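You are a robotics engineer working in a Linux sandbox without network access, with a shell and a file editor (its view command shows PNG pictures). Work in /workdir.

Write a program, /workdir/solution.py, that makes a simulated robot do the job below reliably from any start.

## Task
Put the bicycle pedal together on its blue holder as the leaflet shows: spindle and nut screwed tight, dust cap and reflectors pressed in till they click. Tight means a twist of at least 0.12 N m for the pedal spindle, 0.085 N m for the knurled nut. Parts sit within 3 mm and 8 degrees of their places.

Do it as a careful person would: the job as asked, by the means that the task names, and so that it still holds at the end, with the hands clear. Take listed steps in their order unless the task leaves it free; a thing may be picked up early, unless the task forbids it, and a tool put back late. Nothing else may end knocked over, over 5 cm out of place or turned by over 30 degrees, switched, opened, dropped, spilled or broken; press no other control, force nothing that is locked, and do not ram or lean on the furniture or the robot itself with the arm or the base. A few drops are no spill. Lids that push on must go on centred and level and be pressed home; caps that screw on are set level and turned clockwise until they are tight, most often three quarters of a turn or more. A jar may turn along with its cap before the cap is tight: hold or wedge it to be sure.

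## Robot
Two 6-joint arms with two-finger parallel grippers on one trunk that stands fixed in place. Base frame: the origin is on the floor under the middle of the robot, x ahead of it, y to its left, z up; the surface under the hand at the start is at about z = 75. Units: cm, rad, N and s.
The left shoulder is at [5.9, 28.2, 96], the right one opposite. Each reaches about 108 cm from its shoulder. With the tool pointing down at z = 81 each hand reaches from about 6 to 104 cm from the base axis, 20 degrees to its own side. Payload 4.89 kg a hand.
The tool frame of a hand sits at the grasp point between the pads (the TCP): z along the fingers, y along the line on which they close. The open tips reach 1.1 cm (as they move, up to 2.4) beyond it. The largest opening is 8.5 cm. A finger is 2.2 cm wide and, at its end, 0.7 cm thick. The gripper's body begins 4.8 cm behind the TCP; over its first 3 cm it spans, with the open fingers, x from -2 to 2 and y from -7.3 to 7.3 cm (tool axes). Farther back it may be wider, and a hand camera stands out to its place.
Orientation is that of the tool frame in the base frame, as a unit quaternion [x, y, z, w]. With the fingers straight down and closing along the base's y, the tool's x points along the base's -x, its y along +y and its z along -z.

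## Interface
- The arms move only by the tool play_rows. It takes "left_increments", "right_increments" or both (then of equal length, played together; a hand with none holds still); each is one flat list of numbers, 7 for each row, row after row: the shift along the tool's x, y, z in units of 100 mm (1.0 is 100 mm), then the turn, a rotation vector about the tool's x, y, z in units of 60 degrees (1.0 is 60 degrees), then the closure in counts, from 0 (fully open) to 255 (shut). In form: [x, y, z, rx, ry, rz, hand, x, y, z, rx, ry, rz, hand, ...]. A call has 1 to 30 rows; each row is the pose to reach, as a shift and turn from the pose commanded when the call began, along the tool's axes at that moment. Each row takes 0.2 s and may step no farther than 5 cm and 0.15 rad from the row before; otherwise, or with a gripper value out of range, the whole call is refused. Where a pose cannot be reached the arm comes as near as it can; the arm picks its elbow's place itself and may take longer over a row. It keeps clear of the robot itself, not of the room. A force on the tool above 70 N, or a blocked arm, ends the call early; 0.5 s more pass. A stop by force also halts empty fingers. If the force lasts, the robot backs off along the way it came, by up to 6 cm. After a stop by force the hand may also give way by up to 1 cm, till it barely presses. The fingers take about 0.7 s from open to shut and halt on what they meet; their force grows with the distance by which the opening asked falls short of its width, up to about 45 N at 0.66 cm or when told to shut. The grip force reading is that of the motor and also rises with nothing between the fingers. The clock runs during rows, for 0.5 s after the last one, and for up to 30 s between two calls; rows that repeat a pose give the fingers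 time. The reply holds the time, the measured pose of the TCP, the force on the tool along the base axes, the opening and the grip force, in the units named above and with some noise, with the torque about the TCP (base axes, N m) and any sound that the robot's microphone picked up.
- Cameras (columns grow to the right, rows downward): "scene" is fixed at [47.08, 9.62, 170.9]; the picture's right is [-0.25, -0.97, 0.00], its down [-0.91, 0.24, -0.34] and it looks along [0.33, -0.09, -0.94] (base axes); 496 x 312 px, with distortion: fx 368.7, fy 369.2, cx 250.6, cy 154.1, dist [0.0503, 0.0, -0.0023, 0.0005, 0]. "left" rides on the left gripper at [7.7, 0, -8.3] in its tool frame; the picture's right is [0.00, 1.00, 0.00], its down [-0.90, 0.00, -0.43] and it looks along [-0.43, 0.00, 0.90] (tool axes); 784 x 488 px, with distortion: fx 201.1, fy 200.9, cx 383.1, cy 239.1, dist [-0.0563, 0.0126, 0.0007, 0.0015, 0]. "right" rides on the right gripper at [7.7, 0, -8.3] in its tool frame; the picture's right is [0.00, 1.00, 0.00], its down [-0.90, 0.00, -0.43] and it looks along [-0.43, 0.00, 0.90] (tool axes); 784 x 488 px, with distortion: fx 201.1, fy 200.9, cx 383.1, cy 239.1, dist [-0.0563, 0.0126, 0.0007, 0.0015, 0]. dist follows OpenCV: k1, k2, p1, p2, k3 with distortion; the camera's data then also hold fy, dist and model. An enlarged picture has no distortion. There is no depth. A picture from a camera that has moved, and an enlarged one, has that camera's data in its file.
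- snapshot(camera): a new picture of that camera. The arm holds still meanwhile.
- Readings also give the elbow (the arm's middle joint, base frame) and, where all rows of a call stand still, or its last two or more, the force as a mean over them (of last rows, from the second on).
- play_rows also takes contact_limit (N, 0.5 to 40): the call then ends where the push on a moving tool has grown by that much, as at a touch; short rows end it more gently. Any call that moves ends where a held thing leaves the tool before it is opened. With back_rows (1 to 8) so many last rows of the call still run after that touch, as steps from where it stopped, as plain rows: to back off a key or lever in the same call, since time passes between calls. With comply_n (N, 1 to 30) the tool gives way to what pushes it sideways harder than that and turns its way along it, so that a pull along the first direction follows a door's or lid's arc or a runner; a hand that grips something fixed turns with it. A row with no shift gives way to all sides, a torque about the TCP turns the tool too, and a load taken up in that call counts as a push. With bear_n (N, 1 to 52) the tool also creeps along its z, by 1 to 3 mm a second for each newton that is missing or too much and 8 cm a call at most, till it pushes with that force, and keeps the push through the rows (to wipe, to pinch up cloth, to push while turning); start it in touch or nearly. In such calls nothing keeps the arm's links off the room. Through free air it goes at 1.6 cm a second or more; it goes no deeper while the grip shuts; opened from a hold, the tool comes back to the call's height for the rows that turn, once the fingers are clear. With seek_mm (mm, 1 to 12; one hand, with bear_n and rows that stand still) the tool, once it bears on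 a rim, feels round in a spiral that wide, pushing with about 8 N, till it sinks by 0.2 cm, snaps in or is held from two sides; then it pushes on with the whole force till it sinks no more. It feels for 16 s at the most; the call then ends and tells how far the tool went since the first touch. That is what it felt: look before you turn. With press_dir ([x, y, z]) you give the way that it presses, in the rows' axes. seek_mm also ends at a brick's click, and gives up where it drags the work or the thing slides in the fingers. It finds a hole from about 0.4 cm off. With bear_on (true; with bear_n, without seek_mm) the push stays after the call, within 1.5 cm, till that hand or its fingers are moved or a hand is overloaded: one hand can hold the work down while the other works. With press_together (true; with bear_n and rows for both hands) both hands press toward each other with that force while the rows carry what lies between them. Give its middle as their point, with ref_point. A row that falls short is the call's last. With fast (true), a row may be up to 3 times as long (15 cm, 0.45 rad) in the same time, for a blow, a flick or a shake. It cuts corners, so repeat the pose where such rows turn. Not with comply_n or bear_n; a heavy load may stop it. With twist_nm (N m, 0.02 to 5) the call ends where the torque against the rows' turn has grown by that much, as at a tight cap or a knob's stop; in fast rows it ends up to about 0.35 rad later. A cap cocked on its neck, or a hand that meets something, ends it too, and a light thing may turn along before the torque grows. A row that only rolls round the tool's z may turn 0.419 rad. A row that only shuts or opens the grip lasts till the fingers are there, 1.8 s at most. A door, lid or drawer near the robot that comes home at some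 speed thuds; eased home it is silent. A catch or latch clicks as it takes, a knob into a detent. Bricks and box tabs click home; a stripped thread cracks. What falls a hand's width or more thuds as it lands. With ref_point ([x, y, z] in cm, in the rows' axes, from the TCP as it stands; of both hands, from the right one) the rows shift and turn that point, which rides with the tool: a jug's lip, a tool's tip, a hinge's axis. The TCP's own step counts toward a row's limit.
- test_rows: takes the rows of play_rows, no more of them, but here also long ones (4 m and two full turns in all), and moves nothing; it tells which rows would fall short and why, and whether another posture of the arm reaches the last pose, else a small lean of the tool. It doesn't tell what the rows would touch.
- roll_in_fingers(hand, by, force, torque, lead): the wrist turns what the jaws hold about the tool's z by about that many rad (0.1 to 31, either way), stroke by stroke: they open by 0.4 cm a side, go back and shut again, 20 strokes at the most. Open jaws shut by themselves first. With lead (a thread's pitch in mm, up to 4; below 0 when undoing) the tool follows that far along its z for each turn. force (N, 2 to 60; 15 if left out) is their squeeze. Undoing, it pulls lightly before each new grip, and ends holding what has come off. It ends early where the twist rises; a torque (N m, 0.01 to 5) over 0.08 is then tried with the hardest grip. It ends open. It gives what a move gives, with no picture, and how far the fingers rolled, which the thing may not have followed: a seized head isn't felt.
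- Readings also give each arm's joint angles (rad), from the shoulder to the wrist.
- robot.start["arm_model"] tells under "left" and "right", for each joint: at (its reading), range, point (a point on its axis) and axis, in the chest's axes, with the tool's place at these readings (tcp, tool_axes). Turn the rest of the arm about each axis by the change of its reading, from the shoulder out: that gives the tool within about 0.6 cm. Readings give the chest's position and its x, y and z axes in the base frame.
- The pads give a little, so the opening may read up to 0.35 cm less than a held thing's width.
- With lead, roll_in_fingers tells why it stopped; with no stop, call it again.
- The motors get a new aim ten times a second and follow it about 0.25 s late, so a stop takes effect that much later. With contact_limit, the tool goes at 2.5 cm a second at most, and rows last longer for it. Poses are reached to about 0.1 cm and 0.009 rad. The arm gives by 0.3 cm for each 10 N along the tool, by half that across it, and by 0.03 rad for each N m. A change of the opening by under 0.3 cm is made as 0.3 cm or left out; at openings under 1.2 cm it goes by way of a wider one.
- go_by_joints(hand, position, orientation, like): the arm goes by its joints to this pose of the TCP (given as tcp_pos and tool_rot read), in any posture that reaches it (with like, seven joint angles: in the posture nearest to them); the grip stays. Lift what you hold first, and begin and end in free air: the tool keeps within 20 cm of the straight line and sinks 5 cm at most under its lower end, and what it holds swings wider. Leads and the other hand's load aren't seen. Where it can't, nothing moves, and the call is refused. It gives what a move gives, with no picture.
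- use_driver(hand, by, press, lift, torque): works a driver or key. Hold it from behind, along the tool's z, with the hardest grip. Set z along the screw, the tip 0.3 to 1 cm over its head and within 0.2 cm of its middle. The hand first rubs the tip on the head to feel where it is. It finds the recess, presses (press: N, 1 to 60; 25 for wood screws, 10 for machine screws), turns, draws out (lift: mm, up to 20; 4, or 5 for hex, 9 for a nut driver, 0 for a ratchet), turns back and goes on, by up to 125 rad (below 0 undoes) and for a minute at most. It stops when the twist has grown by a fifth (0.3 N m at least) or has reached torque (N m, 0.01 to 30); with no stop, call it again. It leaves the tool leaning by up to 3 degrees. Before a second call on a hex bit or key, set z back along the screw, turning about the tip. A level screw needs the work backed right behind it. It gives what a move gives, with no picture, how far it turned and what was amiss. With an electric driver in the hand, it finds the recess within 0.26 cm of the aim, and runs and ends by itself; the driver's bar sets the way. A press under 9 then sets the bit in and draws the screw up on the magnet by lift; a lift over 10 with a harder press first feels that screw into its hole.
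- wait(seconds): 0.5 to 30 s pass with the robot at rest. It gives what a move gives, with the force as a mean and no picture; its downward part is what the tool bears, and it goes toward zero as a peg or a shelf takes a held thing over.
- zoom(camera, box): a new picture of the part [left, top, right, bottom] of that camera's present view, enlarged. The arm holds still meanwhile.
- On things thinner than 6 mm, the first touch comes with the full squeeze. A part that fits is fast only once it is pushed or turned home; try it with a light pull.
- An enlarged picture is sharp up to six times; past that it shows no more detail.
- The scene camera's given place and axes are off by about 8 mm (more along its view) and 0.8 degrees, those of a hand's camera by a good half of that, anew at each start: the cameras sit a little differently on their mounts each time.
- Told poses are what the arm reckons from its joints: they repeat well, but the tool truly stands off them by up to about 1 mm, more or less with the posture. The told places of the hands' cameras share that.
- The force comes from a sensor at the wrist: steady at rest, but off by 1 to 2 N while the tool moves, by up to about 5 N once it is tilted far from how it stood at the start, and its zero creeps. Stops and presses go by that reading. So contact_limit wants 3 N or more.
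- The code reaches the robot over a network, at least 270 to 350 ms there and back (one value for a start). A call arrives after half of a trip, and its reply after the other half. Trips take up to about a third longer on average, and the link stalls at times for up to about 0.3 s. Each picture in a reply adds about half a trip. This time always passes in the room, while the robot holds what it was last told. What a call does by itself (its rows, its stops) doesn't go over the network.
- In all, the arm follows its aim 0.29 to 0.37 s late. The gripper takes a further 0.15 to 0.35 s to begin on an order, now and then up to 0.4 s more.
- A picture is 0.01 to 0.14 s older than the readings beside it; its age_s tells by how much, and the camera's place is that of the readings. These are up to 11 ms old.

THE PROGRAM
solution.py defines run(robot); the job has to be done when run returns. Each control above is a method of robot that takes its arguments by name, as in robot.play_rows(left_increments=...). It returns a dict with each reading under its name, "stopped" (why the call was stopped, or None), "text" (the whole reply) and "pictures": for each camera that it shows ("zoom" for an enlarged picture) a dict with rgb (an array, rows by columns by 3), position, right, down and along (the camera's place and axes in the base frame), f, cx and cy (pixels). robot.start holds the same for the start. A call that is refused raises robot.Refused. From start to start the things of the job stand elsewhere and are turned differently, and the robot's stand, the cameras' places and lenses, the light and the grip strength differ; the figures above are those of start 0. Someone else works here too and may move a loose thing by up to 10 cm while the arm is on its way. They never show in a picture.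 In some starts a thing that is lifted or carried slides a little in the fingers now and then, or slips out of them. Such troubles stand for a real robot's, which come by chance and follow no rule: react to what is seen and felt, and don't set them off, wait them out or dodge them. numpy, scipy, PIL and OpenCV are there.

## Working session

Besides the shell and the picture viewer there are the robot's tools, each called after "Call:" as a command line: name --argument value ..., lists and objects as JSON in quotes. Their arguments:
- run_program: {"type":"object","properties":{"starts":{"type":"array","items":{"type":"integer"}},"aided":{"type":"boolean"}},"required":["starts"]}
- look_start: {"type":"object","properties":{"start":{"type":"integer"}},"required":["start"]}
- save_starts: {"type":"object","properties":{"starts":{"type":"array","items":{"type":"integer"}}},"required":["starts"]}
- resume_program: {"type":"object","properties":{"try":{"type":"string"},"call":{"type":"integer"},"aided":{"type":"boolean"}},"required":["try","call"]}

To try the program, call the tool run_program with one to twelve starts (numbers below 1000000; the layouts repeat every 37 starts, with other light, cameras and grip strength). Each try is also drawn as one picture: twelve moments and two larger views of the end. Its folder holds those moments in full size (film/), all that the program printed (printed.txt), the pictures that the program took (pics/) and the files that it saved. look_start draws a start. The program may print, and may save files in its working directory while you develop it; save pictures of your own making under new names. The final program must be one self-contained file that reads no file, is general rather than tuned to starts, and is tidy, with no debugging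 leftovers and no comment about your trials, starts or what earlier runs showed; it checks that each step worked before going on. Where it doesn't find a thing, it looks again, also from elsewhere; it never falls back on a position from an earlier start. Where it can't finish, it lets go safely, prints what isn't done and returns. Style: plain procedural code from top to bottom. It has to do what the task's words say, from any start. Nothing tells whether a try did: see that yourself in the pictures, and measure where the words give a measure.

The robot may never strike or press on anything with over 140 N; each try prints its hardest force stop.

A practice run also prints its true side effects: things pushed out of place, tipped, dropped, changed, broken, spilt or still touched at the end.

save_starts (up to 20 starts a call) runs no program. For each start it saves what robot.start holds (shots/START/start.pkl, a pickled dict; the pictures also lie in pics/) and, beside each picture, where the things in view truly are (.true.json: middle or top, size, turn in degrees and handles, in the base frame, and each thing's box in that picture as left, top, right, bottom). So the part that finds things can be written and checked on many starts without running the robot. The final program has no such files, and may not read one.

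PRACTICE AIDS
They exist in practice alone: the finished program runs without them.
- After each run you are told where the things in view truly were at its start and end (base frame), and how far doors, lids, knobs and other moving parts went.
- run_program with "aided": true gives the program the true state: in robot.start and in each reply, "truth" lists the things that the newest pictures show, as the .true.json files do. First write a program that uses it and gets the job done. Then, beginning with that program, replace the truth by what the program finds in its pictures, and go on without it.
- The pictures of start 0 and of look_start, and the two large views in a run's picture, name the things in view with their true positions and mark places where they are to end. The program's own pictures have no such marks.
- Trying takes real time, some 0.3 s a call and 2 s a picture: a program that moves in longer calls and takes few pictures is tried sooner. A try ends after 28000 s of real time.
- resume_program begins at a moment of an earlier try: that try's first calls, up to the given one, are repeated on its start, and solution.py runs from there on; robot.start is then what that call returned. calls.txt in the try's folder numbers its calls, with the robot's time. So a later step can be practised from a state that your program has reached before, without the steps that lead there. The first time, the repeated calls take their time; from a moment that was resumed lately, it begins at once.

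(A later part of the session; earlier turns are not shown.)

```bash
cd /workdir; cat src/c_vision.py
```

```text
# ---------------------------------------------------------------- pictures

LENS = np.array([7.69, 0, -8.365])
LENS_AXES = np.array([[0, 1, 0], [-0.9026, 0, -0.4305], [-0.4305, 0, 0.9026]]).T
CHANNEL = {'blue': 0, 'red': 1, 'yellow': 2, 'orange': 2, 'black': 3, 'grey': 4, 'steel': 5, 'robot': 6}


def look(hand, point, radius):
    """An enlarged picture of what lies within a radius of a point."""
    p, R = pose(hand)
    x, y, depth = (point - p - R @ LENS) @ R @ LENS_AXES
    x, y = x / depth, y / depth
    square = min(x * x + y * y, 4.0)
    f = 201 * (1 - 0.0563 * square + 0.0126 * square ** 2)
    half = np.array([392, 244]) / np.clip(244 * depth / (201 * radius * np.hypot(1, y)), 1, 6)
    middle = np.clip([383 + f * x, 239 + f * y], half, [784, 488] - half)
    picture = call('zoom', camera=hand, box=[int(round(v)) for v in (*(middle - half), *(middle + half))])
    keep(hand, picture['pictures']['zoom'])  #DEV
    return view_of(hand, picture['pictures']['zoom'])


def view_of(hand, picture):
    """A picture with its camera, the gripper in it, and maps of how blue, red, yellow, dark and cool it is."""
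    if hand not in S['tint']:
        wood = np.median(picture['rgb'].reshape(-1, 3), axis=0) + 1
        S['tint'][hand] = np.clip([1.07, 1, 0.87] / (wood / wood[1]), 0.88, 1.12)
    rgb = cv2.GaussianBlur((picture['rgb'] * S['tint'][hand]).astype(np.float32), (0, 0), 0.8)
    r, g, b = rgb[..., 0], rgb[..., 1], rgb[..., 2]
    cool = (b - r) / (b + r + 12)
    hues = [(cool - 0.06) / 0.3, ((r - g) / (r + g + 12) - 0.2) / 0.3, (-cool - 0.22) / 0.28]
    maps = np.dstack([np.clip(m, 0, 1) for m in hues] + [-np.log(rgb.max(-1) + 12) / 0.55, np.minimum(cool, 0.15) / 0.12])
    return {'hand': hand, 'rgb': rgb, 'maps': maps, 'f': picture['f'], 'middle': np.array([picture['cx'], picture['cy']]),
            'told': (np.array(picture['position']), np.array([picture[k] for k in ('right', 'down', 'along')]).T),
            'gripper': (gripper_shape(max(opening(hand), 0))[:-1], *pose(hand))}


def camera_of(view, mount=None):
    mount = S['mount'][view['hand']] if mount is None else mount
    eye, axes = view['told']
    return eye + axes @ mount[:3], axes @ Rotation.from_rotvec(mount[3:]).as_matrix()


def project(view, points, mount=None):
    eye, axes = camera_of(view, mount)
    q = ((points - eye).reshape(-1, 3) @ axes).reshape(np.shape(points))
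    return view['f'] * q[..., :2] / np.maximum(q[..., 2:], 0.5) + view['middle']


def pixel_size(view, point):
    eye, axes = camera_of(view)
    return (point - eye) @ axes[:, 2] / view['f']


def inside(view, pixels, border=0):
    return ((pixels >= border) & (pixels < np.array(view['rgb'].shape[1::-1]) - 1 - border)).all(-1)


# ---------------------------------------------------------------- what a shape should look like

def circle_span(radius, origin, rays):
    a, b = (rays[:, :2] ** 2).sum(1) + 1e-12, rays[:, :2] @ origin[:2]
    square = b * b - a * (origin[:2] @ origin[:2] - radius ** 2)
    root = np.sqrt(np.maximum(square, 0))
    return np.where(square > 0, (-b - root) / a, np.inf), np.where(square > 0, (-b + root) / a, -np.inf)


def hit_distance(piece, origin, rays):
    """How far each ray goes till it meets the piece."""
    low, high = (np.array(piece['z'])[:, None] - origin[2]) / (rays[:, 2] + 1e-12)
    near, far = np.minimum(low, high), np.maximum(low, high)
    if 'radius' in piece:
        enter, leave = circle_span(piece['radius'], origin, rays)
        near, far = np.maximum(near, enter), np.minimum(far, leave)
        enter, leave = circle_span(piece['bore'], origin, rays)
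        near = np.where((enter < near) & (near < leave), leave, near)
    else:
        corners = piece['corners']
        outward = (np.roll(corners, -1, 0) - corners)[:, ::-1] * [1, -1]
        slope = rays[:, :2] @ outward.T + 1e-12
        crossing = ((corners - origin[:2]) * outward).sum(1) / slope
        near = np.maximum(near, np.where(slope < 0, crossing, -np.inf).max(1))
        far = np.minimum(far, np.where(slope > 0, crossing, np.inf).min(1))
    return np.where((0 < near) & (near < far), near, np.inf)


def edge_points(piece, eye, spacing):
    """Points along the edges of a piece, and along its outline as seen from the eye, with their directions."""
    z0, z1 = piece['z']
    lines, parts = [], []
    if 'radius' in piece:
        for radius in (piece['radius'], piece['bore']):
            around = polygon(1, max(12, int(2 * np.pi * radius / spacing)))
            for z in (z0, z1) if radius else ():
                parts.append(np.c_[radius * around, np.full(len(around), z), -around[:, 1], around[:, 0], 0 * around[:, 0]])
        if np.hypot(*eye[:2]) > piece['radius']:
            for side in (-1, 1):
                a = np.arctan2(eye[1], eye[0]) + side * np.arccos(piece['radius'] / np.hypot(*eye[:2]))
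                lines.append([[piece['radius'] * np.cos(a), piece['radius'] * np.sin(a), z] for z in (z0, z1)])
    else:
        for a, b in zip(piece['corners'], np.roll(piece['corners'], -1, 0)):
            lines += [[[*a, z0], [*a, z1]], [[*a, z0], [*b, z0]], [[*a, z1], [*b, z1]]]
    for a, b in np.array(lines):
        length = np.linalg.norm(b - a)
        count = int(round(length / spacing))
        shares = (np.arange(count) + 0.5) / max(count, 1)
        parts.append(np.c_[a + np.outer(shares, b - a), np.tile((b - a) / length, (count, 1))])
    return np.vstack(parts)


def outline(view, things, others, spacing, most=3000):
    """The visible edges of some things: points, normals in the picture, and the contrast expected at each."""
    eye, axes = camera_of(view)
    points, ways = [], []
    for shape, p, Q in things:
        local = np.vstack([edge_points(piece, (eye - p) @ Q, spacing) for piece in shape if 'blunt' not in piece])
        local = local[np.argsort(np.arange(len(local)) * 0.618034 % 1)[:most]]
        points.append(local[:, :3] @ Q.T + p)
        ways.append(local[:, 3:] @ Q.T)
    points, ways = np.vstack(points), np.vstack(ways)
    pixels = project(view, points)
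    normals = (project(view, points + 0.01 * ways) - pixels)[:, ::-1] * [1, -1]
    normals /= np.linalg.norm(normals, axis=1, keepdims=True) + 1e-12
    probes = np.vstack([pixels, pixels - normals, pixels + normals])
    rays = np.c_[(probes - view['middle']) / view['f'], np.ones(len(probes))] @ axes.T
    depth, channel = np.full(len(rays), np.inf), np.full(len(rays), CHANNEL['steel'])
    for shape, p, Q in things + others + [view['gripper']]:
        for piece in shape:
            distance = hit_distance(piece, (eye - p) @ Q, rays @ Q)
            channel[distance < depth] = CHANNEL[piece['colour']]
            depth = np.minimum(depth, distance)
    seen = inside(view, pixels, 4) & (depth[:len(points)] > (points - eye) @ axes[:, 2] - 0.03)
    _, before, after = channel.reshape(3, -1)
    sign = np.sign(after - before)
    channel = np.where(sign == 0, CHANNEL['black'], np.minimum(before, after))
    weight = np.where(sign == 0, np.array([0, 0.15, 0.15, 0.15, 0.3, 0.5, 0])[before], 1.0)
    seen &= (weight > 0) & ((channel < CHANNEL['black']) | (np.maximum(before, after) < CHANNEL['robot']))
    return {'points': points[seen], 'normals': normals[seen], 'channel': channel[seen], 'sign': sign[seen],
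            'weight': weight[seen]}


def blurred(view, blur):
    blur = max(1, int(round(blur)))
    if blur not in view:
        view[blur] = cv2.GaussianBlur(view['maps'], (0, 0), 0.6 * blur) if blur > 1 else view['maps']
    return view[blur], blur


def contrast(view, edges, pixels, blur):
    """How well the picture shows the expected contrast across each edge point at these pixels, from -1 to 1."""
    maps, blur = blurred(view, blur)
    sides = []
    for side in (-1, 1):
        spots = np.rint(pixels + side * (blur + 0.5) * edges['normals']).astype(int)
        sides.append(maps[np.clip(spots[..., 1], 0, maps.shape[0] - 1), np.clip(spots[..., 0], 0, maps.shape[1] - 1),
                          edges['channel']])
    step = sides[0] - sides[1]
    return np.clip(np.where(edges['sign'] == 0, np.abs(step), step * edges['sign']), -1, 1)


def agreement(view, edges, points, blur):
    """The mean contrast along the edges, were they at these points."""
    return contrast(view, edges, project(view, points), blur) @ edges['weight'] / (edges['weight'].sum() + 3)


def matches(view, edges, reach):
    """For each edge point the pixel on its normal where the picture's edge lies, and how clear that is."""
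    pixels = project(view, edges['points'])
    offsets = np.arange(-reach - 1.5, reach + 1.6, 0.5)
    spots = pixels + offsets[:, None, None] * edges['normals']
    values = map_coordinates(view['maps'], [spots[..., 1], spots[..., 0], np.broadcast_to(edges['channel'], spots.shape[:2])],
                             order=1, mode='nearest')
    step = values[:-6] - values[6:]
    step = np.where(edges['sign'] == 0, np.abs(step), step * edges['sign'])
    offsets = offsets[3:-3, None]
    peak = (step * (1 - 0.5 * (offsets / reach) ** 2)).argmax(0)
    near = np.maximum(step, 0) ** 3 * (np.abs(offsets - offsets[peak, 0]) <= 1.5)
    shift_by = (near * offsets).sum(0) / (near.sum(0) + 1e-9)
    clear = np.clip(2 * step[peak, np.arange(len(peak))] - 0.1, 0, 1) * edges['weight']
    return pixels + shift_by[:, None] * edges['normals'], clear


# ---------------------------------------------------------------- fitting shapes to pictures

def displace(points, pivot, frame, change):
    """Points moved by changes of (x, y, z in cm; turns about x, y, z in degrees) in a frame through a pivot."""
    change = np.atleast_2d(change)
    turns = Rotation.from_rotvec(np.radians(change[:, 3:]) @ frame.T).as_matrix()
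    return (points - pivot) @ turns.transpose(0, 2, 1) + (pivot + change[:, :3] @ frame.T)[:, None]


def fit(views, things, others, pivot, leeway, frame=np.eye(3), most=3000):
    """Moves things, as one and within a leeway, till their edges lie on those in the pictures.

    Gives their new places and a score from 0 (not there) to about 1.
    """
    leeway = np.array(leeway, float)
    free = leeway > 0
    pixel = np.mean([pixel_size(view, pivot) for view in views])
    size = max(np.linalg.norm(hull(shape) @ Q.T + p - pivot, axis=1).max() for shape, p, Q in things)
    unit = np.r_[np.full(3, pixel), np.full(3, np.degrees(pixel / size))]

    def apply(change):
        origin_and_axes = [displace(np.vstack([p, p + Q.T]), pivot, frame, change)[0] for _, p, Q in things]
        return [(thing[0], rows[0], (rows[1:] - rows[0]).T) for thing, rows in zip(things, origin_and_axes)]

    def outlines(spacing):
        each = [(view, outline(view, things, others, spacing, most)) for view in views]
        return [(view, edges) for view, edges in each if len(edges['points']) >= 12]

    span = leeway / unit
    while span.max() > 3:
        blur = 2.0
        while np.prod(2 * np.ceil(span / (1.5 * blur)) + 1) > 4000:
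            blur *= 1.2
        ticks = [np.linspace(-s, s, 2 * int(np.ceil(s / (1.5 * blur))) + 1) for s in span]
        changes = np.stack(np.meshgrid(*ticks), -1).reshape(-1, 6) * unit
        scores = sum(agreement(view, edges, displace(edges['points'], pivot, frame, changes), blur)
                     for view, edges in outlines(max(0.04 * size, 6 * pixel))) / len(views)
        best = changes[np.argmax(scores - 0.01 * ((changes[:, free] / leeway[free]) ** 2).sum(1))]
        things, pivot = apply(best), pivot + frame @ best[:3]
        span = np.minimum(span, min(2.5 * blur, 0.6 * span.max())) * (blur > 2)
    for reach in (4, 3, 2):
        rows = [np.zeros((0, 2 + free.sum()))]
        for view, edges in outlines(max(0.015 * size, 4 * pixel)):
            targets, clear = matches(view, edges, reach)
            moved_to = project(view, displace(edges['points'], pivot, frame, np.vstack([np.zeros(6), np.diag(unit)[free]])))
            rows.append(np.c_[clear, ((targets - moved_to[0]) * edges['normals']).sum(1),
                              ((moved_to[1:] - moved_to[0]) * edges['normals']).sum(2).T])
        rows = np.vstack(rows)
        clear, misses, slopes = rows[:, 0], rows[:, 1], rows[:, 2:]
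        amounts = np.zeros(free.sum())
        for _ in range(5):
            weights = clear / (1 + ((misses - slopes @ amounts) / (0.4 * reach)) ** 2)
            amounts = np.linalg.solve(slopes.T * weights @ slopes + 0.1 * np.eye(free.sum()), slopes.T * weights @ misses)
        change = amounts @ np.diag(unit)[free]
        things, pivot = apply(change), pivot + frame @ change[:3]
    scores = [agreement(view, edges, edges['points'], max(1, 0.03 / pixel))
              for view, edges in outlines(max(0.015 * size, 4 * pixel))]
    return [thing[1:] for thing in things], sum(scores) / max(len(scores), 0.67 * len(views))


def calibrate(hand, views):
    """Finds how the hand's camera really sits, and where the holder is, from views of the holder."""
    for leeway in ((2.2, 2.2, 2.0, 0, 0, 6), (0.2, 0.2, 0.2, 0, 0, 1), (0.05, 0.05, 0, 0, 0, 0)):
        p, Q = S['holder']
        pairs = []
        for view in views:
            (where,), score = fit([view], [(SHAPE['holder'], p, Q)], [], p + UP * 2, leeway)
            if score > 0.4:
                edges = outline(view, [(SHAPE['holder'], *where)], [], 0.15)
                targets, clear = matches(view, edges, 2)
                local = (edges['points'] - where[0]) @ where[1]
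                pairs.append((view, local, targets, edges['normals'] * (clear * (1 + (local[:, 2] > 3)))[:, None]))
        if len(pairs) < 4:
            return False

        def misses(x):
            each = [((project(view, local @ spin(x[9]).T + x[6:9], x[:6]) - targets) * normals).sum(1)
                    for view, local, targets, normals in pairs]
            return np.concatenate(each + [3 * x[:3], 200 * x[3:6]])

        x = least_squares(misses, np.r_[S['mount'][hand], p, heading(Q[:, 0])], loss='soft_l1', x_scale='jac').x
        S['mount'][hand], S['holder'], S['board'][hand] = x[:6], (x[6:9], spin(x[9])), x[8]
    note('calibrated', hand, len(pairs), x[:3], np.degrees(x[3:6]), x[6:], round(np.std(misses(x)), 2))  #DEV
    return True


# ---------------------------------------------------------------- picking parts out of pictures

# For each thing: the colour that gives it away, the height on its axis at which that shows,
# and the score with which it is believed from afar.
MARK = {'holder': ('blue', 2.0, 0.45), 'seal': ('red', 0.3, 0.5), 'large bearing': ('blue', 0.8, 0.27),
        'reflector': ('orange', 3.0, 0.58), 'sleeve': ('yellow', 2.5, 0.5), 'small bearing': ('yellow', 0.8, 0.5),
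        'cap': ('black', 1.0, 0.6), 'spindle': ('black', 1.8, 0.42), 'body': ('black', 3.0, 0.38),
        'nut': ('grey', 0.9, 0.33)}


def stain(view, colour):
    """Where a picture has this colour, from 0 to 1."""
    blue, red, yellow, dark, cool = view['maps'].transpose(2, 0, 1)
    r, g, _ = view['rgb'].transpose(2, 0, 1)
    if colour == 'black':
        return np.clip(dark - np.percentile(dark, 30) - 1, 0, 1) * (g - r < 0.09 * (g + r + 12)) * (blue < 0.5)
    if colour == 'grey':
        around = cv2.medianBlur(np.clip(40 * cool + 160, 0, 255).astype(np.uint8), 71) / 40 - 4
        return np.clip(1.5 * (cool - around) - 0.3, 0, 1) * (dark < np.percentile(dark, 30) + 1.2) * (blue < 0.5)
    if colour == 'orange':
        return yellow * (red < 0.8) * np.clip(0.5 + 4 * red, 0, 1)
    return {'blue': blue, 'red': red * (red > 0.7), 'yellow': yellow * (red < 0.8) * np.clip(1 - 2 * red, 0.5, 1)}[colour]


def silhouette(view, things, wanted):
    """The pixels of the wanted pieces of some things."""
    mask = np.zeros(view['rgb'].shape[:2], np.uint8)
    for shape, p, Q in things:
        for piece in filter(wanted, shape):
            corners = project(view, corners_of(piece) @ Q.T + p)
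            cv2.fillConvexPoly(mask, cv2.convexHull(np.rint(corners).astype(np.int32)), 1)
    return mask


def leads(view, name, middle, half):
    """The strongest patches of a thing's colour over a level field, where no known thing accounts for them."""
    colour, mark, _ = MARK[kind(name)]
    things, wider = scenery() + [view['gripper']], np.ones((9, 9))
    known = silhouette(view, things, lambda piece: colour in ('black', 'grey') or CHANNEL[piece['colour']] == CHANNEL[colour])
    image = stain(view, colour) * (1 - cv2.dilate(known, wider))
    if name in S['last seen'] and colour in ('black', 'grey', 'blue'):
        plate = cv2.erode(silhouette(view, things, lambda piece: piece is PLATE), wider)
        upon = silhouette(view, things, lambda piece: piece['colour'] != 'blue' and piece['z'] != FENCE[0]['z'])
        image = np.maximum(image, plate * (1 - cv2.dilate(upon, wider)) * np.clip(1 - 1.5 * view['maps'][..., 0], 0, 1))
    ticks = [np.arange(-h, h, CELL) for h in half[:2]]
    cells = np.stack(np.meshgrid(*ticks, [mark]), -1)[:, :, 0] @ middle[1].T + middle[0]
    strength = cv2.remap(image.astype(np.float32), project(view, cells).astype(np.float32), None, cv2.INTER_LINEAR)
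    size = {'holder': 3.0, 'body': 1.2, 'sleeve': 0.8, 'reflector': 0.8}.get(kind(name), 0.55) / CELL
    strength = cv2.GaussianBlur(strength, (0, 0), size)
    peaks = (strength == cv2.dilate(strength, np.ones((int(4 * size) | 1,) * 2))) & (strength > 0.06)
    if S['holder']:
        peaks &= (cells - S['holder'][0]) @ S['holder'][1][:, 0] < LEAFLET
    peaks &= strength > (0.15 if name in S['last seen'] else 0.4) * (strength * peaks).max()
    return sorted(zip(strength[peaks], cells[peaks]), key=lambda lead: -lead[0])[:4]


def floor_under(hand, points):
    """Height of the table, the board or the holder's plate under some points."""
    p, Q = S['holder']
    out = np.abs((points - p) @ Q)[..., :2]
    on_plate = (out < PLATE['corners'].max(0) - 0.3).all(-1)
    return S['board'][hand] - BOARD[2] * (out > BOARD[:2] + 0.3).any(-1) + PLATE['z'][1] * on_plate


def looks(name, Q):
    """The shape that a part shows. The nut's knurl mirrors the board, unless it is turned up to the light."""
    return [tube(0.82, 0.43, 0, height(name), 'grey')] if name == 'nut' and abs(Q[2, 2]) < 0.5 else SHAPE[kind(name)]


def in_line(view, name, sighted, z, axes):
    """The place of a part's mark, were it in line with a sighted point while the part's origin is at height z."""
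    eye = camera_of(view)[0]
    return eye + (sighted - eye) * (z + axes[2, 2] * MARK[kind(name)][1] - eye[2]) / (sighted[2] - eye[2])


def size_up(view, name, sighted, z, axes, reach):
    """Fits a part that rests at a height with its mark in line with a sighted point; gives (score, place, axes)."""
    pivot = in_line(view, name, sighted, z, axes)
    p = pivot - axes[:, 2] * MARK[kind(name)][1]
    swing = 16 * (kind(name) in SYMMETRY or abs(axes[2, 2]) < 0.9)
    ((p, Q),), score = fit([view], [(looks(name, axes) + stand_of(name, p, axes), p, axes)], scenery(), pivot,
                           (reach, reach, 0, 0, 0, swing))
    ends = project(view, np.array([p, p + Q[:, 2] * height(name)]))
    return score * (0.5 + 0.5 * inside(view, ends, 8).mean()), p, Q


def standing_heights(name):
    """How high above the board an undisturbed part may stand, each height with the trust in it."""
    return [(0, 1.0)] + [(-piece['z'][0], 1.12) for piece in STAND.get(kind(name), [])[:1]]


def hunt(views, name):
    """Looks for an upright part in some pictures of the board and maps it if it shows clearly."""
    found = [(0.0, None, None)]
    for view in views:
        for strength, sighted in leads(view, name, S['holder'], BOARD):
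            for z, trust in standing_heights(name):
                for yaw in range(0, SYMMETRY.get(kind(name), 1), 30):
                    score, p, Q = size_up(view, name, sighted, S['board'][view['hand']] + z, spin(yaw),
                                          3.0 if height(name) > 4 else 1.0)
                    found.append((score * trust * (0.8 + 0.3 * strength), p, Q))
    score, p, Q = max(found, key=lambda option: option[0])
    note_hunt(name, found)  #DEV
    if score > MARK[kind(name)][2]:
        S['loose'][name] = p, Q


def attitudes(name):
    """Axes spread over all the ways in which a fallen part may stand, lean or lie."""
    k = kind(name)
    ways = [spin(yaw) * [1, s, s] for yaw in range(0, SYMMETRY.get(k, 1), 30) for s in (1, -1)[:1 + (k in ('body', 'cap'))]]
    for lean in {'body': (30, 60, 90, 120), 'cap': (30, 60, 90, 120, 150)}.get(k, (30, 60, 90)):
        for yaw in range(0, 180 if lean == 90 and k not in ONE_WAY_UP else 360, 30):
            rolls = {'reflector': (0, 90), 'body': (90,), 'spindle': (30,)}.get(k, (0,))
            ways += [spin(yaw) @ spin(lean, (0, 1, 0)) @ spin(roll) for roll in rolls]
    return ways


def make_out(views, name, sighted):
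    """Finds how a part lies near a sighted point, from views on several sides; gives (score, place, axes)."""
    hand = views[0]['hand']
    others = [thing for thing in scenery() if np.linalg.norm((thing[1] - sighted)[:2]) < 14]

    def trial(p, Q, pivot, leeway, frame, most):
        ((p, Q),), score = fit(views, [(looks(name, Q), p, Q)], others, pivot, leeway, frame, most)
        corners = hull(SHAPE[kind(name)]) @ Q.T + p
        gap = (corners[:, 2] - floor_under(hand, corners)).min()
        shown = np.mean([inside(view, project(view, corners)) for view in views])
        return score * shown * (1 - 0.6 * np.clip(-gap - 0.15, 0, 1) - 0.3 * np.clip(gap - 0.3, 0, 0.4)), p, Q

    def polish(p, Q, reach, swing, most):
        leeway = (reach, reach, reach, swing, swing, swing * (kind(name) in SYMMETRY))
        return trial(p, Q, p + Q[:, 2] * height(name) / 2, leeway, Q, most)

    def slots_match(p, Q):
        """Only the slots tell the body's two ends apart."""
        slots = [piece if abs(piece['corners'][:, 0].mean()) > 4.2 else blunt(piece) for piece in SHAPE['body']]
        return fit(views, [(slots, p, Q)], others, p, (0.02, 0.02, 0.02, 0, 0, 0))[1]

    found, reach = [], 1.2 + 0.8 * (height(name) > 4) + 1.5 * (name == 'body')
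    for floor in set(floor_under(hand, sighted + np.c_[2.5 * polygon(1, 8), np.zeros(8)])):
        for Q in attitudes(name):
            pivot = in_line(views[0], name, sighted, floor + 0.5 + depth_below(name, Q), Q)
            leeway = (reach, reach, 0.7, 0, 0, 16 * (kind(name) in SYMMETRY or abs(Q[2, 2]) < 0.9))
            found.append(trial(pivot - Q[:, 2] * MARK[kind(name)][1], Q, pivot, leeway, np.eye(3), 250))
    found.sort(key=lambda option: -option[0])
    _, p, Q = max((polish(p, Q, 0.4, 16, 400) for _, p, Q in found[:6]), key=lambda option: option[0])
    ends = [polish(p, Q, 0.15, 5, 3000), polish(*end_for_end(name, p, Q), 0.3, 5, 3000)]
    return max(ends, key=lambda end: end[0] + (slots_match(*end[1:]) if name == 'body' else 0))


def settled(hand, name, p, Q):
    """The exact place of a part that was seen about standing or lying on a flat; None if it leans on something."""
    up = Q[2]
    if kind(name) in ('body', 'reflector') or abs(up[2]) > 0.7:
        ideal = np.sign(up) * (np.abs(up) == np.abs(up).max())
    else:
        ideal = np.r_[up[:2] / np.linalg.norm(up[:2]), -0.075 * (name == 'spindle')]
    if np.degrees(np.linalg.norm(ideal - up)) > (3.5 if height(name) > 4 else 8):
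        return None
    middle = p + Q[:, 2] * height(name) / 2
    Q = swung(Q @ ideal, UP) @ Q
    p = middle - Q[:, 2] * height(name) / 2
    z = floor_under(hand, middle) + depth_below(name, Q)
    return np.r_[p[:2], z if abs(z - p[2]) < 0.35 else p[2] - 0.1], Q
```

```bash
cd /workdir; cat src/d_move.py src/e_sight.py
```

```text
# ---------------------------------------------------------------- getting about

def in_reach(hand, stops):
    """Whether the arm can follow straight lines through these (TCP, az, tilt)."""
    for (p0, az0, tilt0), (p1, az1, tilt1) in zip(stops, stops[1:]):
        for share in np.linspace(0.1, 0.9, 9):
            R = tool_axes(az0 + share * (az1 - az0), tilt0 + share * (tilt1 - tilt0))
            if slack(hand, p0 + share * (p1 - p0), R) < -0.3:
                return False
    return True


def travel(hand, tcp, az, tilt, hanging=0.0, without=()):
    """Goes up, across over everything and stays above tcp; True if it got there."""
    z_start = travel_height(pose(hand)[1], hanging, without)
    z_end = max(tcp[2], travel_height(tool_axes(az, tilt), hanging, without))
    rise(hand, z_start)
    start, end = (pose(hand)[0], *angles(hand)), (np.r_[tcp[:2], z_end], az, tilt)
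    stops = [start, end]
    for inward in range(4, 30, 4):
        if in_reach(hand, stops):
            break
        stops = [start]
        for p, a, t in (start, end):
            out = (p - [6, 42 * SIDE[hand], 0]) * [1, 1, 0]
            stops.append((p - inward * out / np.linalg.norm(out), a, t))
        stops.append(end)
    return all(go(hand, *stop) for stop in stops[1:])


def park(hand):
    if np.linalg.norm(pose(hand)[0][:2] - [45, 48 * SIDE[hand]]) > 3:
        travel(hand, np.array([45, 48 * SIDE[hand], 100]), 0, 10)


def take_over(hand):
    """Only one hand at a time works over the board."""
    park('left' if hand == 'right' else 'right')
    S['busy'] = hand


def stand_over(hand, point, az, tilt, spot, gap, above):
    """Brings a spot of the empty tool to a little above a point."""
    take_over(hand)
    rise(hand, travel_height(pose(hand)[1]))
    S['gap'][hand] = gap
    point = point + UP * above
    return (travel(hand, point - tool_axes(az, tilt) @ spot, az, tilt)
            and go(hand, point, az, tilt, spot, step=2.5))


# ---------------------------------------------------------------- looking about

PARTS = ('seal', 'large bearing', 'reflector 1', 'reflector 2', 'sleeve', 'small bearing', 'cap', 'spindle', 'body', 'nut')
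# Views of the holder that pin down a camera: (az, tilt, the holder's place along the tool's x and z).
SURVEY = ((100, 0, 4, 10), (100, 0, 4, 4), (60, 50, 10, 4), (60, 50, 10, 20), (0, 0, 10, 20),
          (-80, 50, 10, 4), (-100, 0, 4, 4), (-120, 50, 10, 20))


def drawn_in(hand, tcp, R):
    """The place nearest to tcp, on the way to the shoulder, that the arm reaches with ease."""
    inward = ([6, 42 * SIDE[hand], 0] - tcp) * [1, 1, 0]
    places = [tcp + k * inward / np.linalg.norm(inward) for k in range(30)]
    return next((p for p in places if slack(hand, p, R) > 0.5), places[-1])


def overlook(hand, point, az, radius):
    """A picture of the surroundings of a point from well above."""
    take_over(hand)
    rise(hand, travel_height(pose(hand)[1]))
    S['gap'][hand] = 0
    R = tool_axes(az, 20)
    travel(hand, drawn_in(hand, point + spin(az) @ [-13.5, 0, 29] - R @ LENS, R), az, 20)
    return look(hand, point, radius)


def find_holder():
    for hand, y in (('right', -5), ('left', 10), ('right', -30), ('left', 30)):
        middle = np.array([80, y, TABLE + BOARD[2]])
        view = overlook(hand, middle, 0, 26)
        found = [(0, None)]
        for _, sighted in leads(view, 'holder', (middle, np.eye(3)), (25, 40)):
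            for yaw in range(0, 180, 30):
                (where,), score = fit([view], [(SHAPE['holder'], sighted - 2 * UP, spin(yaw))], [], sighted,
                                      (2.5, 2.5, 2.5, 0, 0, 16))
                found.append((score, where))
        score, where = max(found, key=lambda option: option[0])
        note('holder', len(found), round(score, 2), where and where[0])  #DEV
        if score > MARK['holder'][2]:
            S['holder'] = where[0], spin(wrap(heading(where[1][:, 0]), 180))
            return
    raise Trouble('the blue holder cannot be found')


def gauge(hand):
    """Looks at the holder from all round to learn how the hand's camera sits."""
    views, land = [], relief()
    for az, tilt, x, z in SURVEY:
        R, target = tool_axes(az * SIDE[hand], tilt), S['holder'][0] + 3 * UP
        tcp = target - R @ [x, 0, z]
        tcp = drawn_in(hand, np.r_[tcp[:2], max(tcp[2], travel_height(R))], R)
        across, down, depth = (target - tcp - R @ LENS) @ R @ LENS_AXES
        clear = -0.85 < down / depth < (0.08 if abs(across / depth) < 0.6 else 0.4) and abs(across / depth) < 1.1
        if clear and crowding(land, tcp, R, 0) == 0 and travel(hand, tcp, az * SIDE[hand], tilt):
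            views.append(look(hand, target - UP, 8))
    return calibrate(hand, views)


def survey():
    """Finds the holder and every part. Till they are known, the hands stay above the tallest of them."""
    S['fixtures'] = [([block(-1, 1, -1, 1, 0, BOARD[2] + 12, 'steel')], TABLE * UP, np.eye(3))]
    find_holder()
    views = []
    for hand in ('right', 'left'):
        for y in (9, 29):
            p, Q = S['holder']
            views.append(overlook(hand, p + Q @ [-3.5, y * SIDE[hand], 0], 0, 16.5))
        if not (gauge(hand) or gauge(hand)):
            raise Trouble(f'the {hand} camera does not see the holder clearly')
    for name in PARTS:
        hunt(views, name)
    for name in PARTS:
        if name not in S['loose']:
            search(name)
    S['fixtures'] = []


def search(name):
    """Looks for a part: first where it was last seen, then all over the board, then from other sides."""
    p, Q = S['holder']
    last = S['last seen'].get(name, p)
    spots = sorted((p + Q @ [-3.5, y, 0] for y in (-29, -9, 9, 29)), key=lambda spot: np.linalg.norm(spot - last))
    stations = [(np.r_[last[:2], p[2]], 0, 13)] + [(spot, 0, 16.5) for spot in spots]
    stations += [(spot + Q @ [x, 0, 0], az, 14) for x, az in ((7, 70), (7, -70), (-14, 0)) for spot in spots]
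    for count, (point, az, radius) in enumerate(stations):
        if count == 9:
            S['mistakes'].clear()
        hand = S['busy'] if point[1] * SIDE[S['busy']] > -12 else 'left' if point[1] > 0 else 'right'
        if hunt([overlook(hand, point, az, radius)], name, fallen=True, margin=14 * (count > 4)):
            return
    raise Trouble(f'the {name} cannot be found')


def close_look(hand, name, p, Q):
    return look(hand, p + Q[:, 2] * 0.55 * height(name), {'spindle': 6.5, 'body': 5.0}.get(name, max(2.4, 0.7 * height(name))))


def sight(hand, name, where, reach):
    """Measures a loose part from close by; None if it is not within reach of where it was."""
    p, Q = where
    view = close_look(hand, name, p, Q)
    mark = p + Q[:, 2] * MARK[kind(name)][1]
    score, p, Q = max((size_up(view, name, mark, floor_under(hand, p) + z, Q, reach, 15 * (period > 0))
                       for axes, z, period in resting_ways(name, True) if abs(axes[2, 2] - Q[2, 2]) < 0.5),
                      key=lambda option: option[0])
    if name in ('seal', 'large bearing') and score > 0.7:
        shape = SHAPE[name] + stand_of(name, p, Q)
        ((by_size, _),), _ = fit([view], [(shape, p, Q)], [], p, (0.02, 0.02, 0.02, 0, 0, 0))
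        p = p + 0.5 * (by_size - p) * (abs(by_size[2] - p[2]) < 0.2)
    note_sight(hand, name, score, p, Q)  #DEV
    return (p, Q) if score > 0.7 * MARK[kind(name)][2] else None


def sight_held():
    """Checks how the held part sits between the fingers, and takes note if it has slid."""
    hand, name, foot, axes = S['held']
    tcp, R = pose(hand)
    things = in_hand()
    view = close_look(hand, name, *things[0][1:])
    ((p, Q),), score = fit([view], things, scenery(), tcp + R @ [0, 0, 1.5], (0.3, 0.02, 0, 0, 0, 0),
                           spin(angles(hand)[0]))
    note_held(score, R.T @ (p - things[0][1]))  #DEV
    if score > 0.2:
        S['held'] = hand, name, R.T @ (p - tcp), axes


def in_hand():
    """The held part as a thing in the room, if there is one."""
    if S['held'] is None:
        return []
    hand, name, foot, axes = S['held']
    tcp, R = pose(hand)
    return [(SHAPE[kind(name)], tcp + R @ foot, R @ axes)]


def sight_fitted(view, name, seeds, leeway, least):
    """Finds how a part on the tower is turned and how high it sits; True if it shows with at least this score."""
    start, Q = placed(name)
    riders = [n for n in S['fitted'] if name == 'body' and kind(n) == 'reflector']
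    others = scenery([name] + riders) + in_hand()
    ((p, Q),), score = max((fit([view], [(SHAPE[kind(name)], start, spin(yaw) @ Q)], others, start + UP * height(name) / 2, leeway)
                            for yaw in seeds), key=lambda option: option[1])
    note('fitted', name, round(score, 2), p - S['holder'][0], round(heading(Q[:, 0]), 1), brief(true_of(name, p)))  #DEV
    if score < least or np.linalg.norm((p - start)[:2]) > 0.7:
        return False
    z = max(p[2] - S['holder'][0][2], SEAT[kind(name)])
    S['fitted'][name] = np.r_[S['fitted'][name][0][:2], z], carrier(name)[1].T @ Q
    return True


def sight_tower(hand):
    """Measures the holder again as this hand sees it, and the body's turn on it; True if they were seen."""
    p, Q = S['holder'] = np.r_[S['holder'][0][:2], S['board'][hand]], S['holder'][1]
    view = look(hand, p + UP * (6 if 'body' in S['fitted'] else 2.5), 7.5)
    others = scenery()[len(S['fixtures']) + 1:] + in_hand()
    (where,), score = fit([view], [(SHAPE['holder'], p, Q)], others, p + 2 * UP, (0.4, 0.4, 0, 0, 0, 3))
    note('tower', hand, round(score, 2), where[0], round(heading(where[1][:, 0]), 1), true_brief('holder'))  #DEV
    if score > 0.4:
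        S['holder'] = where
    if 'body' in S['fitted']:
        leeway = (0.02, 0.02, 0, 0, 0, 15)
        return sight_fitted(view, 'body', [0], leeway, 0.4) or sight_fitted(view, 'body', range(0, 180, 20), leeway, 0.3)
    return score > 0.4


def sight_hexagon(hand):
    view = look(hand, placed('spindle')[0] + 1.8 * UP, 2.8)
    return sight_fitted(view, 'spindle', (0, 20, 40), (0, 0, 0.6, 0, 0, 11), 0.3)


def view_tower():
    """Looks down on the tower from close above it."""
    point, spot = S['holder'][0] + 17 * UP, np.array([0, 0, 4.0])
    stance = best_stance(point, lambda tilt: spot, 6.0, (15, 20, 25, 30, 35))
    if stance is None:
        raise Trouble('no hand can look at the pedal')
    hand, az, tilt = stance
    stand_over(hand, point, az, tilt, spot, 6.0, 0)
    return sight_tower(hand)


def on_tower(name, Q):
    """Looks whether a part sits on its place or a little above it, turned about as these axes are."""
    hand = S['busy']
    rise(hand, travel_height(pose(hand)[1]))
    p = goal_of(name)[0]
    holder, axes = carrier(name)
    S['fitted'][name] = axes.T @ (p + 0.9 * UP - holder), axes.T @ Q
    for again in (np.linalg.norm((pose(hand)[0] - p)[:2]) > 5, True):
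        if again:
            view_tower()
        view = close_look(S['busy'], name, *placed(name))
        seeds = {'spindle': (0, 20, 40), 'body': (0, 20, -20)}.get(name, [0])
        if sight_fitted(view, name, seeds, (0.1, 0.1, 1.2, 0, 0, 11 * (len(seeds) > 1)), max(0.25, 0.65 * MARK[kind(name)][2])):
            return True
    del S['fitted'][name]
    return False
```

```bash
cd /workdir; cat src/f_steps.py
```

```text
# ---------------------------------------------------------------- fetching

def holds(hand, name):
    return -0.4 < opening(hand) - WIDTH[kind(name)] < 0.25


def forget(name):
    """Takes a part off the map of the board; the stand that it rested on stays."""
    p, Q = S['loose'].pop(name)
    S['last seen'][name] = p
    if stand_of(name, p, Q):
        S['fixtures'].append((stand_of(name, p, Q), p, Q))


def still_there(hand, name, reach):
    """Looks at a loose part again and keeps what was seen; False if it is gone or stands otherwise."""
    p, Q = before = S['loose'].pop(name)
    seen = sight(hand, name, before, reach)
    S['loose'][name] = seen or before
    if seen is None:
        S['mistakes'].append((kind(name), p))
        forget(name)
        return False
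    turned = abs(wrap(heading(seen[1][:, 0]) - heading(Q[:, 0]), 180))
    return np.abs((seen[0] - p) / [0.8, 0.8, 0.3]).max() < 1 and (turned < 12 or name == 'spindle')


def pick_up(name):
    """Takes a part into a hand and returns that hand, or None if this try failed."""
    if name not in S['loose']:
        search(name)
    if S['loose'][name][1][2, 2] < 0.9:  #DEV
        raise Trouble('fallen')  #DEV
    plan = plan_carry(name)
    note('plan', name, plan, S['loose'][name][0])  #DEV
    if plan is None:
        raise Trouble(f'no hand can bring the {name} from where it is to its place')
    hand, az, tilt, grip, spot, gap = plan

    def point():
        p, Q = S['loose'][name]
        return p + Q @ grip

    yaw = heading(S['loose'][name][1][:, 0])
    above = height(name) - grip[2] + 2.5
    if not (stand_over(hand, point(), az, tilt, spot, gap, above) and still_there(hand, name, 1.2)):
        return None
    if kind(name) in ('body', 'reflector'):
        az += wrap(heading(S['loose'][name][1][:, 0]) - yaw, 180)
    go(hand, point() + UP * (above - 1.0), az, tilt, spot)
    arrived = go(hand, point(), az, tilt, spot, step=0.5, contact_limit=6)
    if not (still_there(hand, name, 0.4) and arrived):
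        return None
    tcp, R = pose(hand)
    if np.linalg.norm(point() - tcp - R @ spot) > 0.2:
        go(hand, point(), az, tilt, spot, step=0.5, contact_limit=6)
    jaws(hand, 0)
    p, Q = S['loose'][name]
    forget(name)
    if not holds(hand, name):
        jaws(hand, gap)
        return None
    tcp, R = pose(hand)
    if kind(name) == 'reflector':
        Q = spin(wrap(heading(R[:, 1]) - heading(Q[:, 0]), 180)) @ Q
    S['held'] = hand, name, R.T @ (p - tcp) * [1, 0, 1], R.T @ Q
    return hand


def lost(hand, name):
    """True if the part has slipped out of the hand."""
    if holds(hand, name):
        return False
    jaws(hand, 0)
    if holds(hand, name):
        return False
    note('LOST', name)  #DEV
    S['last seen'][name] = pose(hand)[0]
    S['held'] = None
    return True


def line_up(hand, name, entry):
    """Holds the part upright just above the height where it meets the tower; gives (az, tilt) or None."""
    gap = WIDTH[kind(name)] + 0.6
    for again in (False, True, True):
        foot, axes = S['held'][2:]
        cost, az, tilt = arrival(hand, name, foot, axes, gap, tower_relief(name))
        if not np.isfinite(cost):
            return None
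        R = tool_axes(az, tilt)
        point = np.r_[goal_of(name)[0][:2], S['holder'][0][2] + entry + 1.0]
        arrived = travel(hand, point - R @ foot, az, tilt, -(R @ foot)[2])
        if lost(hand, name):
            return None
        if arrived:
            sight_held()
            sight_tower(hand)
            now = S['held'][3]
            if abs(np.degrees(np.arctan2(-now[0, 2], -now[2, 2])) - tilt) < 4:
                break
    else:
        return None
    foot, axes = S['held'][2:]
    tilt = np.degrees(np.arctan2(-axes[0, 2], -axes[2, 2]))
    p, Q = goal_of(name)
    askew = wrap(heading(Q[:, 0]) - heading(tool_axes(az, tilt) @ axes[:, 0]), 180)
    if kind(name) in ('body', 'reflector') and abs(askew) < 8:
        az += askew
    go(hand, np.r_[p[:2], S['holder'][0][2] + entry + 0.4], az, tilt, foot, step=1.0)
    return None if lost(hand, name) else (az, tilt)


def foot_height():
    """Height of the held part's foot above the holder's foot."""
    hand, _, foot, _ = S['held']
    tcp, R = pose(hand)
    return (tcp + R @ foot)[2] - S['holder'][0][2]


def lower(hand, name, stance, enough, force):
    """Lowers the held part till its foot is below the height that is enough; on a rim it feels for the way in."""
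    low = S['holder'][0][2] + LET_GO.get(kind(name), SEAT[kind(name)]) - 0.3
    for feel in (False, True, True, True):
        if feel:
            bear(hand, 8, rows=2, seek_mm=3)
        else:
            go(hand, np.r_[goal_of(name)[0][:2], low], *stance, S['held'][2], step=0.4, contact_limit=force)
        if lost(hand, name):
            return False
        note('set', name, feel, 'foot', round(foot_height(), 2), 'enough', enough, S['reply'][hand + '_force'])  #DEV
        if foot_height() < enough:
            return True
    return False


def mount(name, entry, enough, force, twist=False):
    """Fetches a part and leaves it on the tower; with twist it gets a sixth of a turn clockwise under a push."""
    for _ in range(12):
        if S['held'] is None and pick_up(name) is None:
            continue
        hand, axes = S['held'][0], goal_of(name)[1]
        stance = line_up(hand, name, entry)
        if stance is None and S['held'] is not None:
            put_down()
            continue
        if stance is not None and lower(hand, name, stance, enough, force):
            if twist:
                push = 0.45 * S['reply'][hand + '_grasp_force'] if 'bearing' in name else 4
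                bear(hand, push, rows=4)
                turn(hand, goal_of(name)[0], -55, step=4, bear_n=push)
                note('twisted in', name, round(foot_height(), 2))  #DEV
            if name == 'body':
                axes = spin(heading(in_hand()[0][2][:, 0]))
            S['held'], S['last seen'][name] = None, goal_of(name)[0]
            jaws(hand, WIDTH[kind(name)] + 0.8)
        if S['held'] is None and on_tower(name, axes):
            return
    raise Trouble(f'the {name} would not go onto its place')


def put_down():
    """Stands the held part on the board again."""
    hand, name, foot, axes = S['held']
    note('PUT DOWN', name)  #DEV
    raise Trouble(f'the {name} sits badly in the hand')


def mark_home(name):
    offset, axes = S['fitted'][name]
    S['fitted'][name] = np.r_[offset[:2], SEAT[kind(name)]], axes


# ---------------------------------------------------------------- pressing and screwing

def press(name, forces, gap=0.0, tilts=TILTS, azimuths=AZIMUTHS, aside=0.0, clicks=False):
    """Presses on a fitted part with the fingertips; True once it is home."""
    def spot(tilt):
        return np.array([1.0 * (tilt > 0), 0, tip_reach(gap)])

    def top():
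        p, Q = placed(name)
        return p + UP * height(name) + aside * Q[:, 0]

    home = S['holder'][0][2] + SEAT[kind(name)] + height(name)
    beside = [n for n in S['fitted'] if n != 'cap' or name == 'cap']
    stance = best_stance(np.r_[top()[:2], home], spot, gap, tilts, azimuths, beside)
    if stance is None:
        raise Trouble(f'no hand can press on the {name}')
    hand, az, tilt = stance
    other = hand != S['busy']
    stand_over(hand, top(), az, tilt, spot(tilt), gap, 3.0 if gap == 0 else SPINDLE_TOP - SEAT[name] + 1.0)
    if other:
        sight_tower(hand)
    go(hand, top() + UP * 0.8, az, tilt, spot(tilt), step=0.5, contact_limit=8)
    go(hand, np.r_[top()[:2], home - 0.5], az, tilt, spot(tilt), step=0.4, contact_limit=5)
    clicked = 'heard' in S['reply']['text']
    proud = (pose(hand)[0] + pose(hand)[1] @ spot(tilt))[2] - home
    for force in forces:
        if clicked and clicks:
            break
        clicked = 'heard' in bear(hand, force)['text']
        proud = (pose(hand)[0] + pose(hand)[1] @ spot(tilt))[2] - home
        note('press', name, force, round(proud, 2), clicked)  #DEV
    note('pressed', name, stance, round(proud, 2), clicked)  #DEV
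    rise(hand, pose(hand)[0][2] + 1.5)
    if abs(proud) < 0.3:
        mark_home(name)
    return abs(proud) < 0.3


def screw_down(name, grip, spot, gap):
    """Takes a part at a height above its seat and turns it, stroke by stroke, till it resists; gives the hand and sweep."""
    def point():
        return goal_of(name)[0] + UP * grip

    plan = plan_strokes(point(), spot, gap, TILTS[:8], list(S['fitted']))
    note('strokes', name, plan)  #DEV
    if plan is None:
        raise Trouble(f'no hand can turn the {name}')
    hand, tilt, first, last = plan
    stand_over(hand, point(), first, tilt, spot(tilt), gap, 4.5)
    sight_tower(hand)
    go(hand, point(), first, tilt, spot(tilt), step=0.5, contact_limit=8)
    turns, balks = 0.0, 0
    while balks < 2 and turns < 7:
        swing_back(hand, point(), first, tilt, spot(tilt))
        jaws(hand, 0)
        if not holds(hand, name):
            jaws(hand, gap)
            return None
        stopped = turn(hand, point(), last - first, PITCH, twist_nm=0.08)['stopped']
        made = wrap(first - angles(hand)[0] - 120) + 120
        turns += made / 360
        note('stroke', name, round(turns, 2), stopped and stopped[:60])  #DEV
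        jaws(hand, gap)
        balks = balks + 1 if made < 30 else 0
        if stopped and turns > 5:
            break
    mark_home(name)
    return plan


def swing_back(hand, point, az, tilt, spot):
    """Turns the open jaws back around what stands between them."""
    if az - angles(hand)[0] > 10:
        turn(hand, point, az - angles(hand)[0])
    tcp, R = pose(hand)
    if np.linalg.norm(tcp + R @ spot - point) > 0.08:
        go(hand, point, az, tilt, spot, step=1.0)


def tighten(hand, centre, last, aim, step):
    """Shuts the jaws and turns clockwise, at most to the heading last; True once the twist reaches the aim."""
    gap = S['gap'][hand]
    zero = 0.0
    for _ in range(3):
        play(hand, [(np.zeros(3), np.zeros(3))] * 2)
        zero += twist_on(hand, centre) / 3
    jaws(hand, 0)
    twist = 0.0
    while twist < aim and angles(hand)[0] - 5 > last:
        turn(hand, centre, -step if twist > 0.08 else -5)
        twist = twist_on(hand, centre) - zero
        note('twist', round(angles(hand)[0]), round(twist, 3), opening(hand))  #DEV
    jaws(hand, gap)
    return twist >= aim


def fit_spindle():
    def shaft_spot(tilt):
        return np.array([0, 0, 1.2])

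    def hex_spot(tilt):
        return np.array([0.7, 0, tip_reach(2.0) - 0.35])

    mount('spindle', BOSS_TOP, BOSS_TOP - 0.15, 5, twist=True)
    screw_down('spindle', 9.3, shaft_spot, 2.0)
    for _ in range(6):
        centre = S['holder'][0] + UP * (BOSS_TOP + 0.7)
        plan = plan_strokes(centre, hex_spot, 3.2, (30, 35), ['spindle'])
        note('hex', plan)  #DEV
        if plan is None:
            break
        hand, tilt, first, last = plan
        stand_over(hand, centre, first - 30, tilt, hex_spot(tilt), 3.2, 3.0)
        sight_tower(hand)
        if not sight_hexagon(hand):
            continue
        p, Q = placed('spindle')
        if p[2] - S['holder'][0][2] > SEAT['spindle'] + 0.2:
            screw_down('spindle', 9.3, shaft_spot, 2.0)
            continue
        centre = np.r_[p[:2], centre[2]]
        az = first - (first - heading(Q[:, 0])) % 60
        go(hand, centre + UP * 1.5, az, tilt, hex_spot(tilt))
        go(hand, centre, az, tilt, hex_spot(tilt), step=0.4, contact_limit=8)
        if tighten(hand, centre, max(last, az - 70), 0.27, 2):
            return mark_home('spindle')
    raise Trouble('the spindle is not tight')


def fit_bearing(name, rest, least_tilt):
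    mount(name, SPINDLE_TOP, rest, 8, twist=True)
    if not any(press(name, (22, 32, 42, 50), 1.05, [t for t in TILTS if t >= least_tilt]) for _ in range(3)):
        raise Trouble(f'the {name} does not go home')


def fit_loosely(name):
    mount(name, SPINDLE_TOP, SEAT[name] + 0.35, 8)
    mark_home(name)


def fit_nut():
    def spot(tilt):
        return np.array([0.6 * (tilt > 6), 0, 2.0])

    mount('nut', SPINDLE_TOP, SPINDLE_TOP - 0.1, 5, twist=True)
    for aim in (0.14, 0.125, 0.11, 0.11):
        plan = screw_down('nut', 0.6, spot, 2.6)
        if plan is None:
            continue
        hand, tilt, first, last = plan
        passes = 0
        for _ in range(4):
            if passes < 2:
                centre = placed('nut')[0] + UP * 0.6
                swing_back(hand, centre, first, tilt, spot(tilt))
                passes += tighten(hand, centre, max(last, first - 70), aim, 4)
        if passes == 2 and press('nut', (), 1.05):
            return
    raise Trouble('the nut is not tight')


def square_body():
    """The body spins freely on its bearings: turns it to lie along the holder."""
    for _ in range(3):
        if not view_tower():
            continue
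        p, Q = placed('body')
        error = wrap(heading(goal_of('body')[1][:, 0]) - heading(Q[:, 0]), 180)
        note('body yaw error', round(error, 1))  #DEV
        if abs(error) < 3:
            return
        turn_body(p + UP * 4.9, heading(Q[:, 0]), error)
    raise Trouble('the body does not lie along the holder')


def turn_body(hub, yaw, error):
    spot = np.array([0, 0, 1.8])
    for share in (1.0, 0.5, 0.25):
        best = None
        for tilt in TILTS:
            for az in wrap(yaw + np.array([0, 180, 15, -15, 165, 195, 30, -30, 150, 210])):
                for hand in SIDE:
                    ends = [(a, tool_axes(a, tilt)) for a in (az, az + share * error)]
                    if best is None and all(abs(a) < 150 and slack(hand, hub - R @ spot + UP * 5, R) > 0.3 for a, R in ends):
                        best = hand, az, tilt
        if best is not None:
            hand, az, tilt = best
            stand_over(hand, hub, az, tilt, spot, 4.0, 4.5)
            if go(hand, hub, az, tilt, spot, step=0.5, contact_limit=6):
                jaws(hand, 0)
                turn(hand, hub, share * error)
                jaws(hand, 4.0)
            return


def fit_cap():
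    mount('cap', SPINDLE_TOP, SEAT['cap'] + 0.5, 8)
    if not any(press('cap', (20, 30, 40, 50), clicks=True) for _ in range(2)):
        raise Trouble('the dust cap does not click in')


def fit_reflector(name):
    mount(name, 11.1, 9.0, 5)
    p, Q = placed(name)
    azimuths = wrap(heading(Q[:, 1]) + np.array([0, 180]))
    if not any(press(name, (15, 25, 35, 50), azimuths=azimuths[np.abs(azimuths) < 150], aside=0.4 * S['slots'][0],
                     clicks=True) for _ in range(2)):
        raise Trouble('a reflector does not click in')
    S['slots'].pop(0)


# ---------------------------------------------------------------- the job

def run(robot):
    S.update(robot=robot, reply=robot.start, gap={'left': 8.5, 'right': 8.5}, fixtures=[], loose={}, fitted={},
             hulls={}, busy='left', held=None, slots=[-1, 1], holder=None, board={}, mistakes=[], tint={},
             mount={hand: np.zeros(6) for hand in SIDE})
    S['last seen'] = {}
    begin_log()  #DEV
    steps = [('finding the parts', survey),
             ('spindle', fit_spindle),
             ('seal ring', lambda: fit_loosely('seal')),
             ('large bearing', lambda: fit_bearing('large bearing', 6.3, 25)),
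             ('sleeve', lambda: fit_loosely('sleeve')),
             ('body', lambda: fit_loosely('body')),
             ('small bearing', lambda: fit_bearing('small bearing', SPINDLE_TOP - 0.06, 0)),
             ('nut', fit_nut),
             ('dust cap', fit_cap),
             ('body in line', square_body),
             ('first reflector', lambda: fit_reflector('reflector 1')),
             ('second reflector', lambda: fit_reflector('reflector 2')),
             ('last check of the body', square_body)]
    steps = D.get('steps', list)(steps)  #DEV
    try:
        while steps:
            note_step(steps[0][0])  #DEV
            steps[0][1]()
            steps.pop(0)
            note_truth()  #DEV
        print('The pedal is assembled.')
    except (Trouble, robot.Refused) as reason:
        print(f'Stopped: {reason}. Not done: {", ".join(name for name, _ in steps)}.')
        note('STOPPED', reason)  #DEV
        note_truth()  #DEV
    for hand in SIDE:
        park(hand)
```

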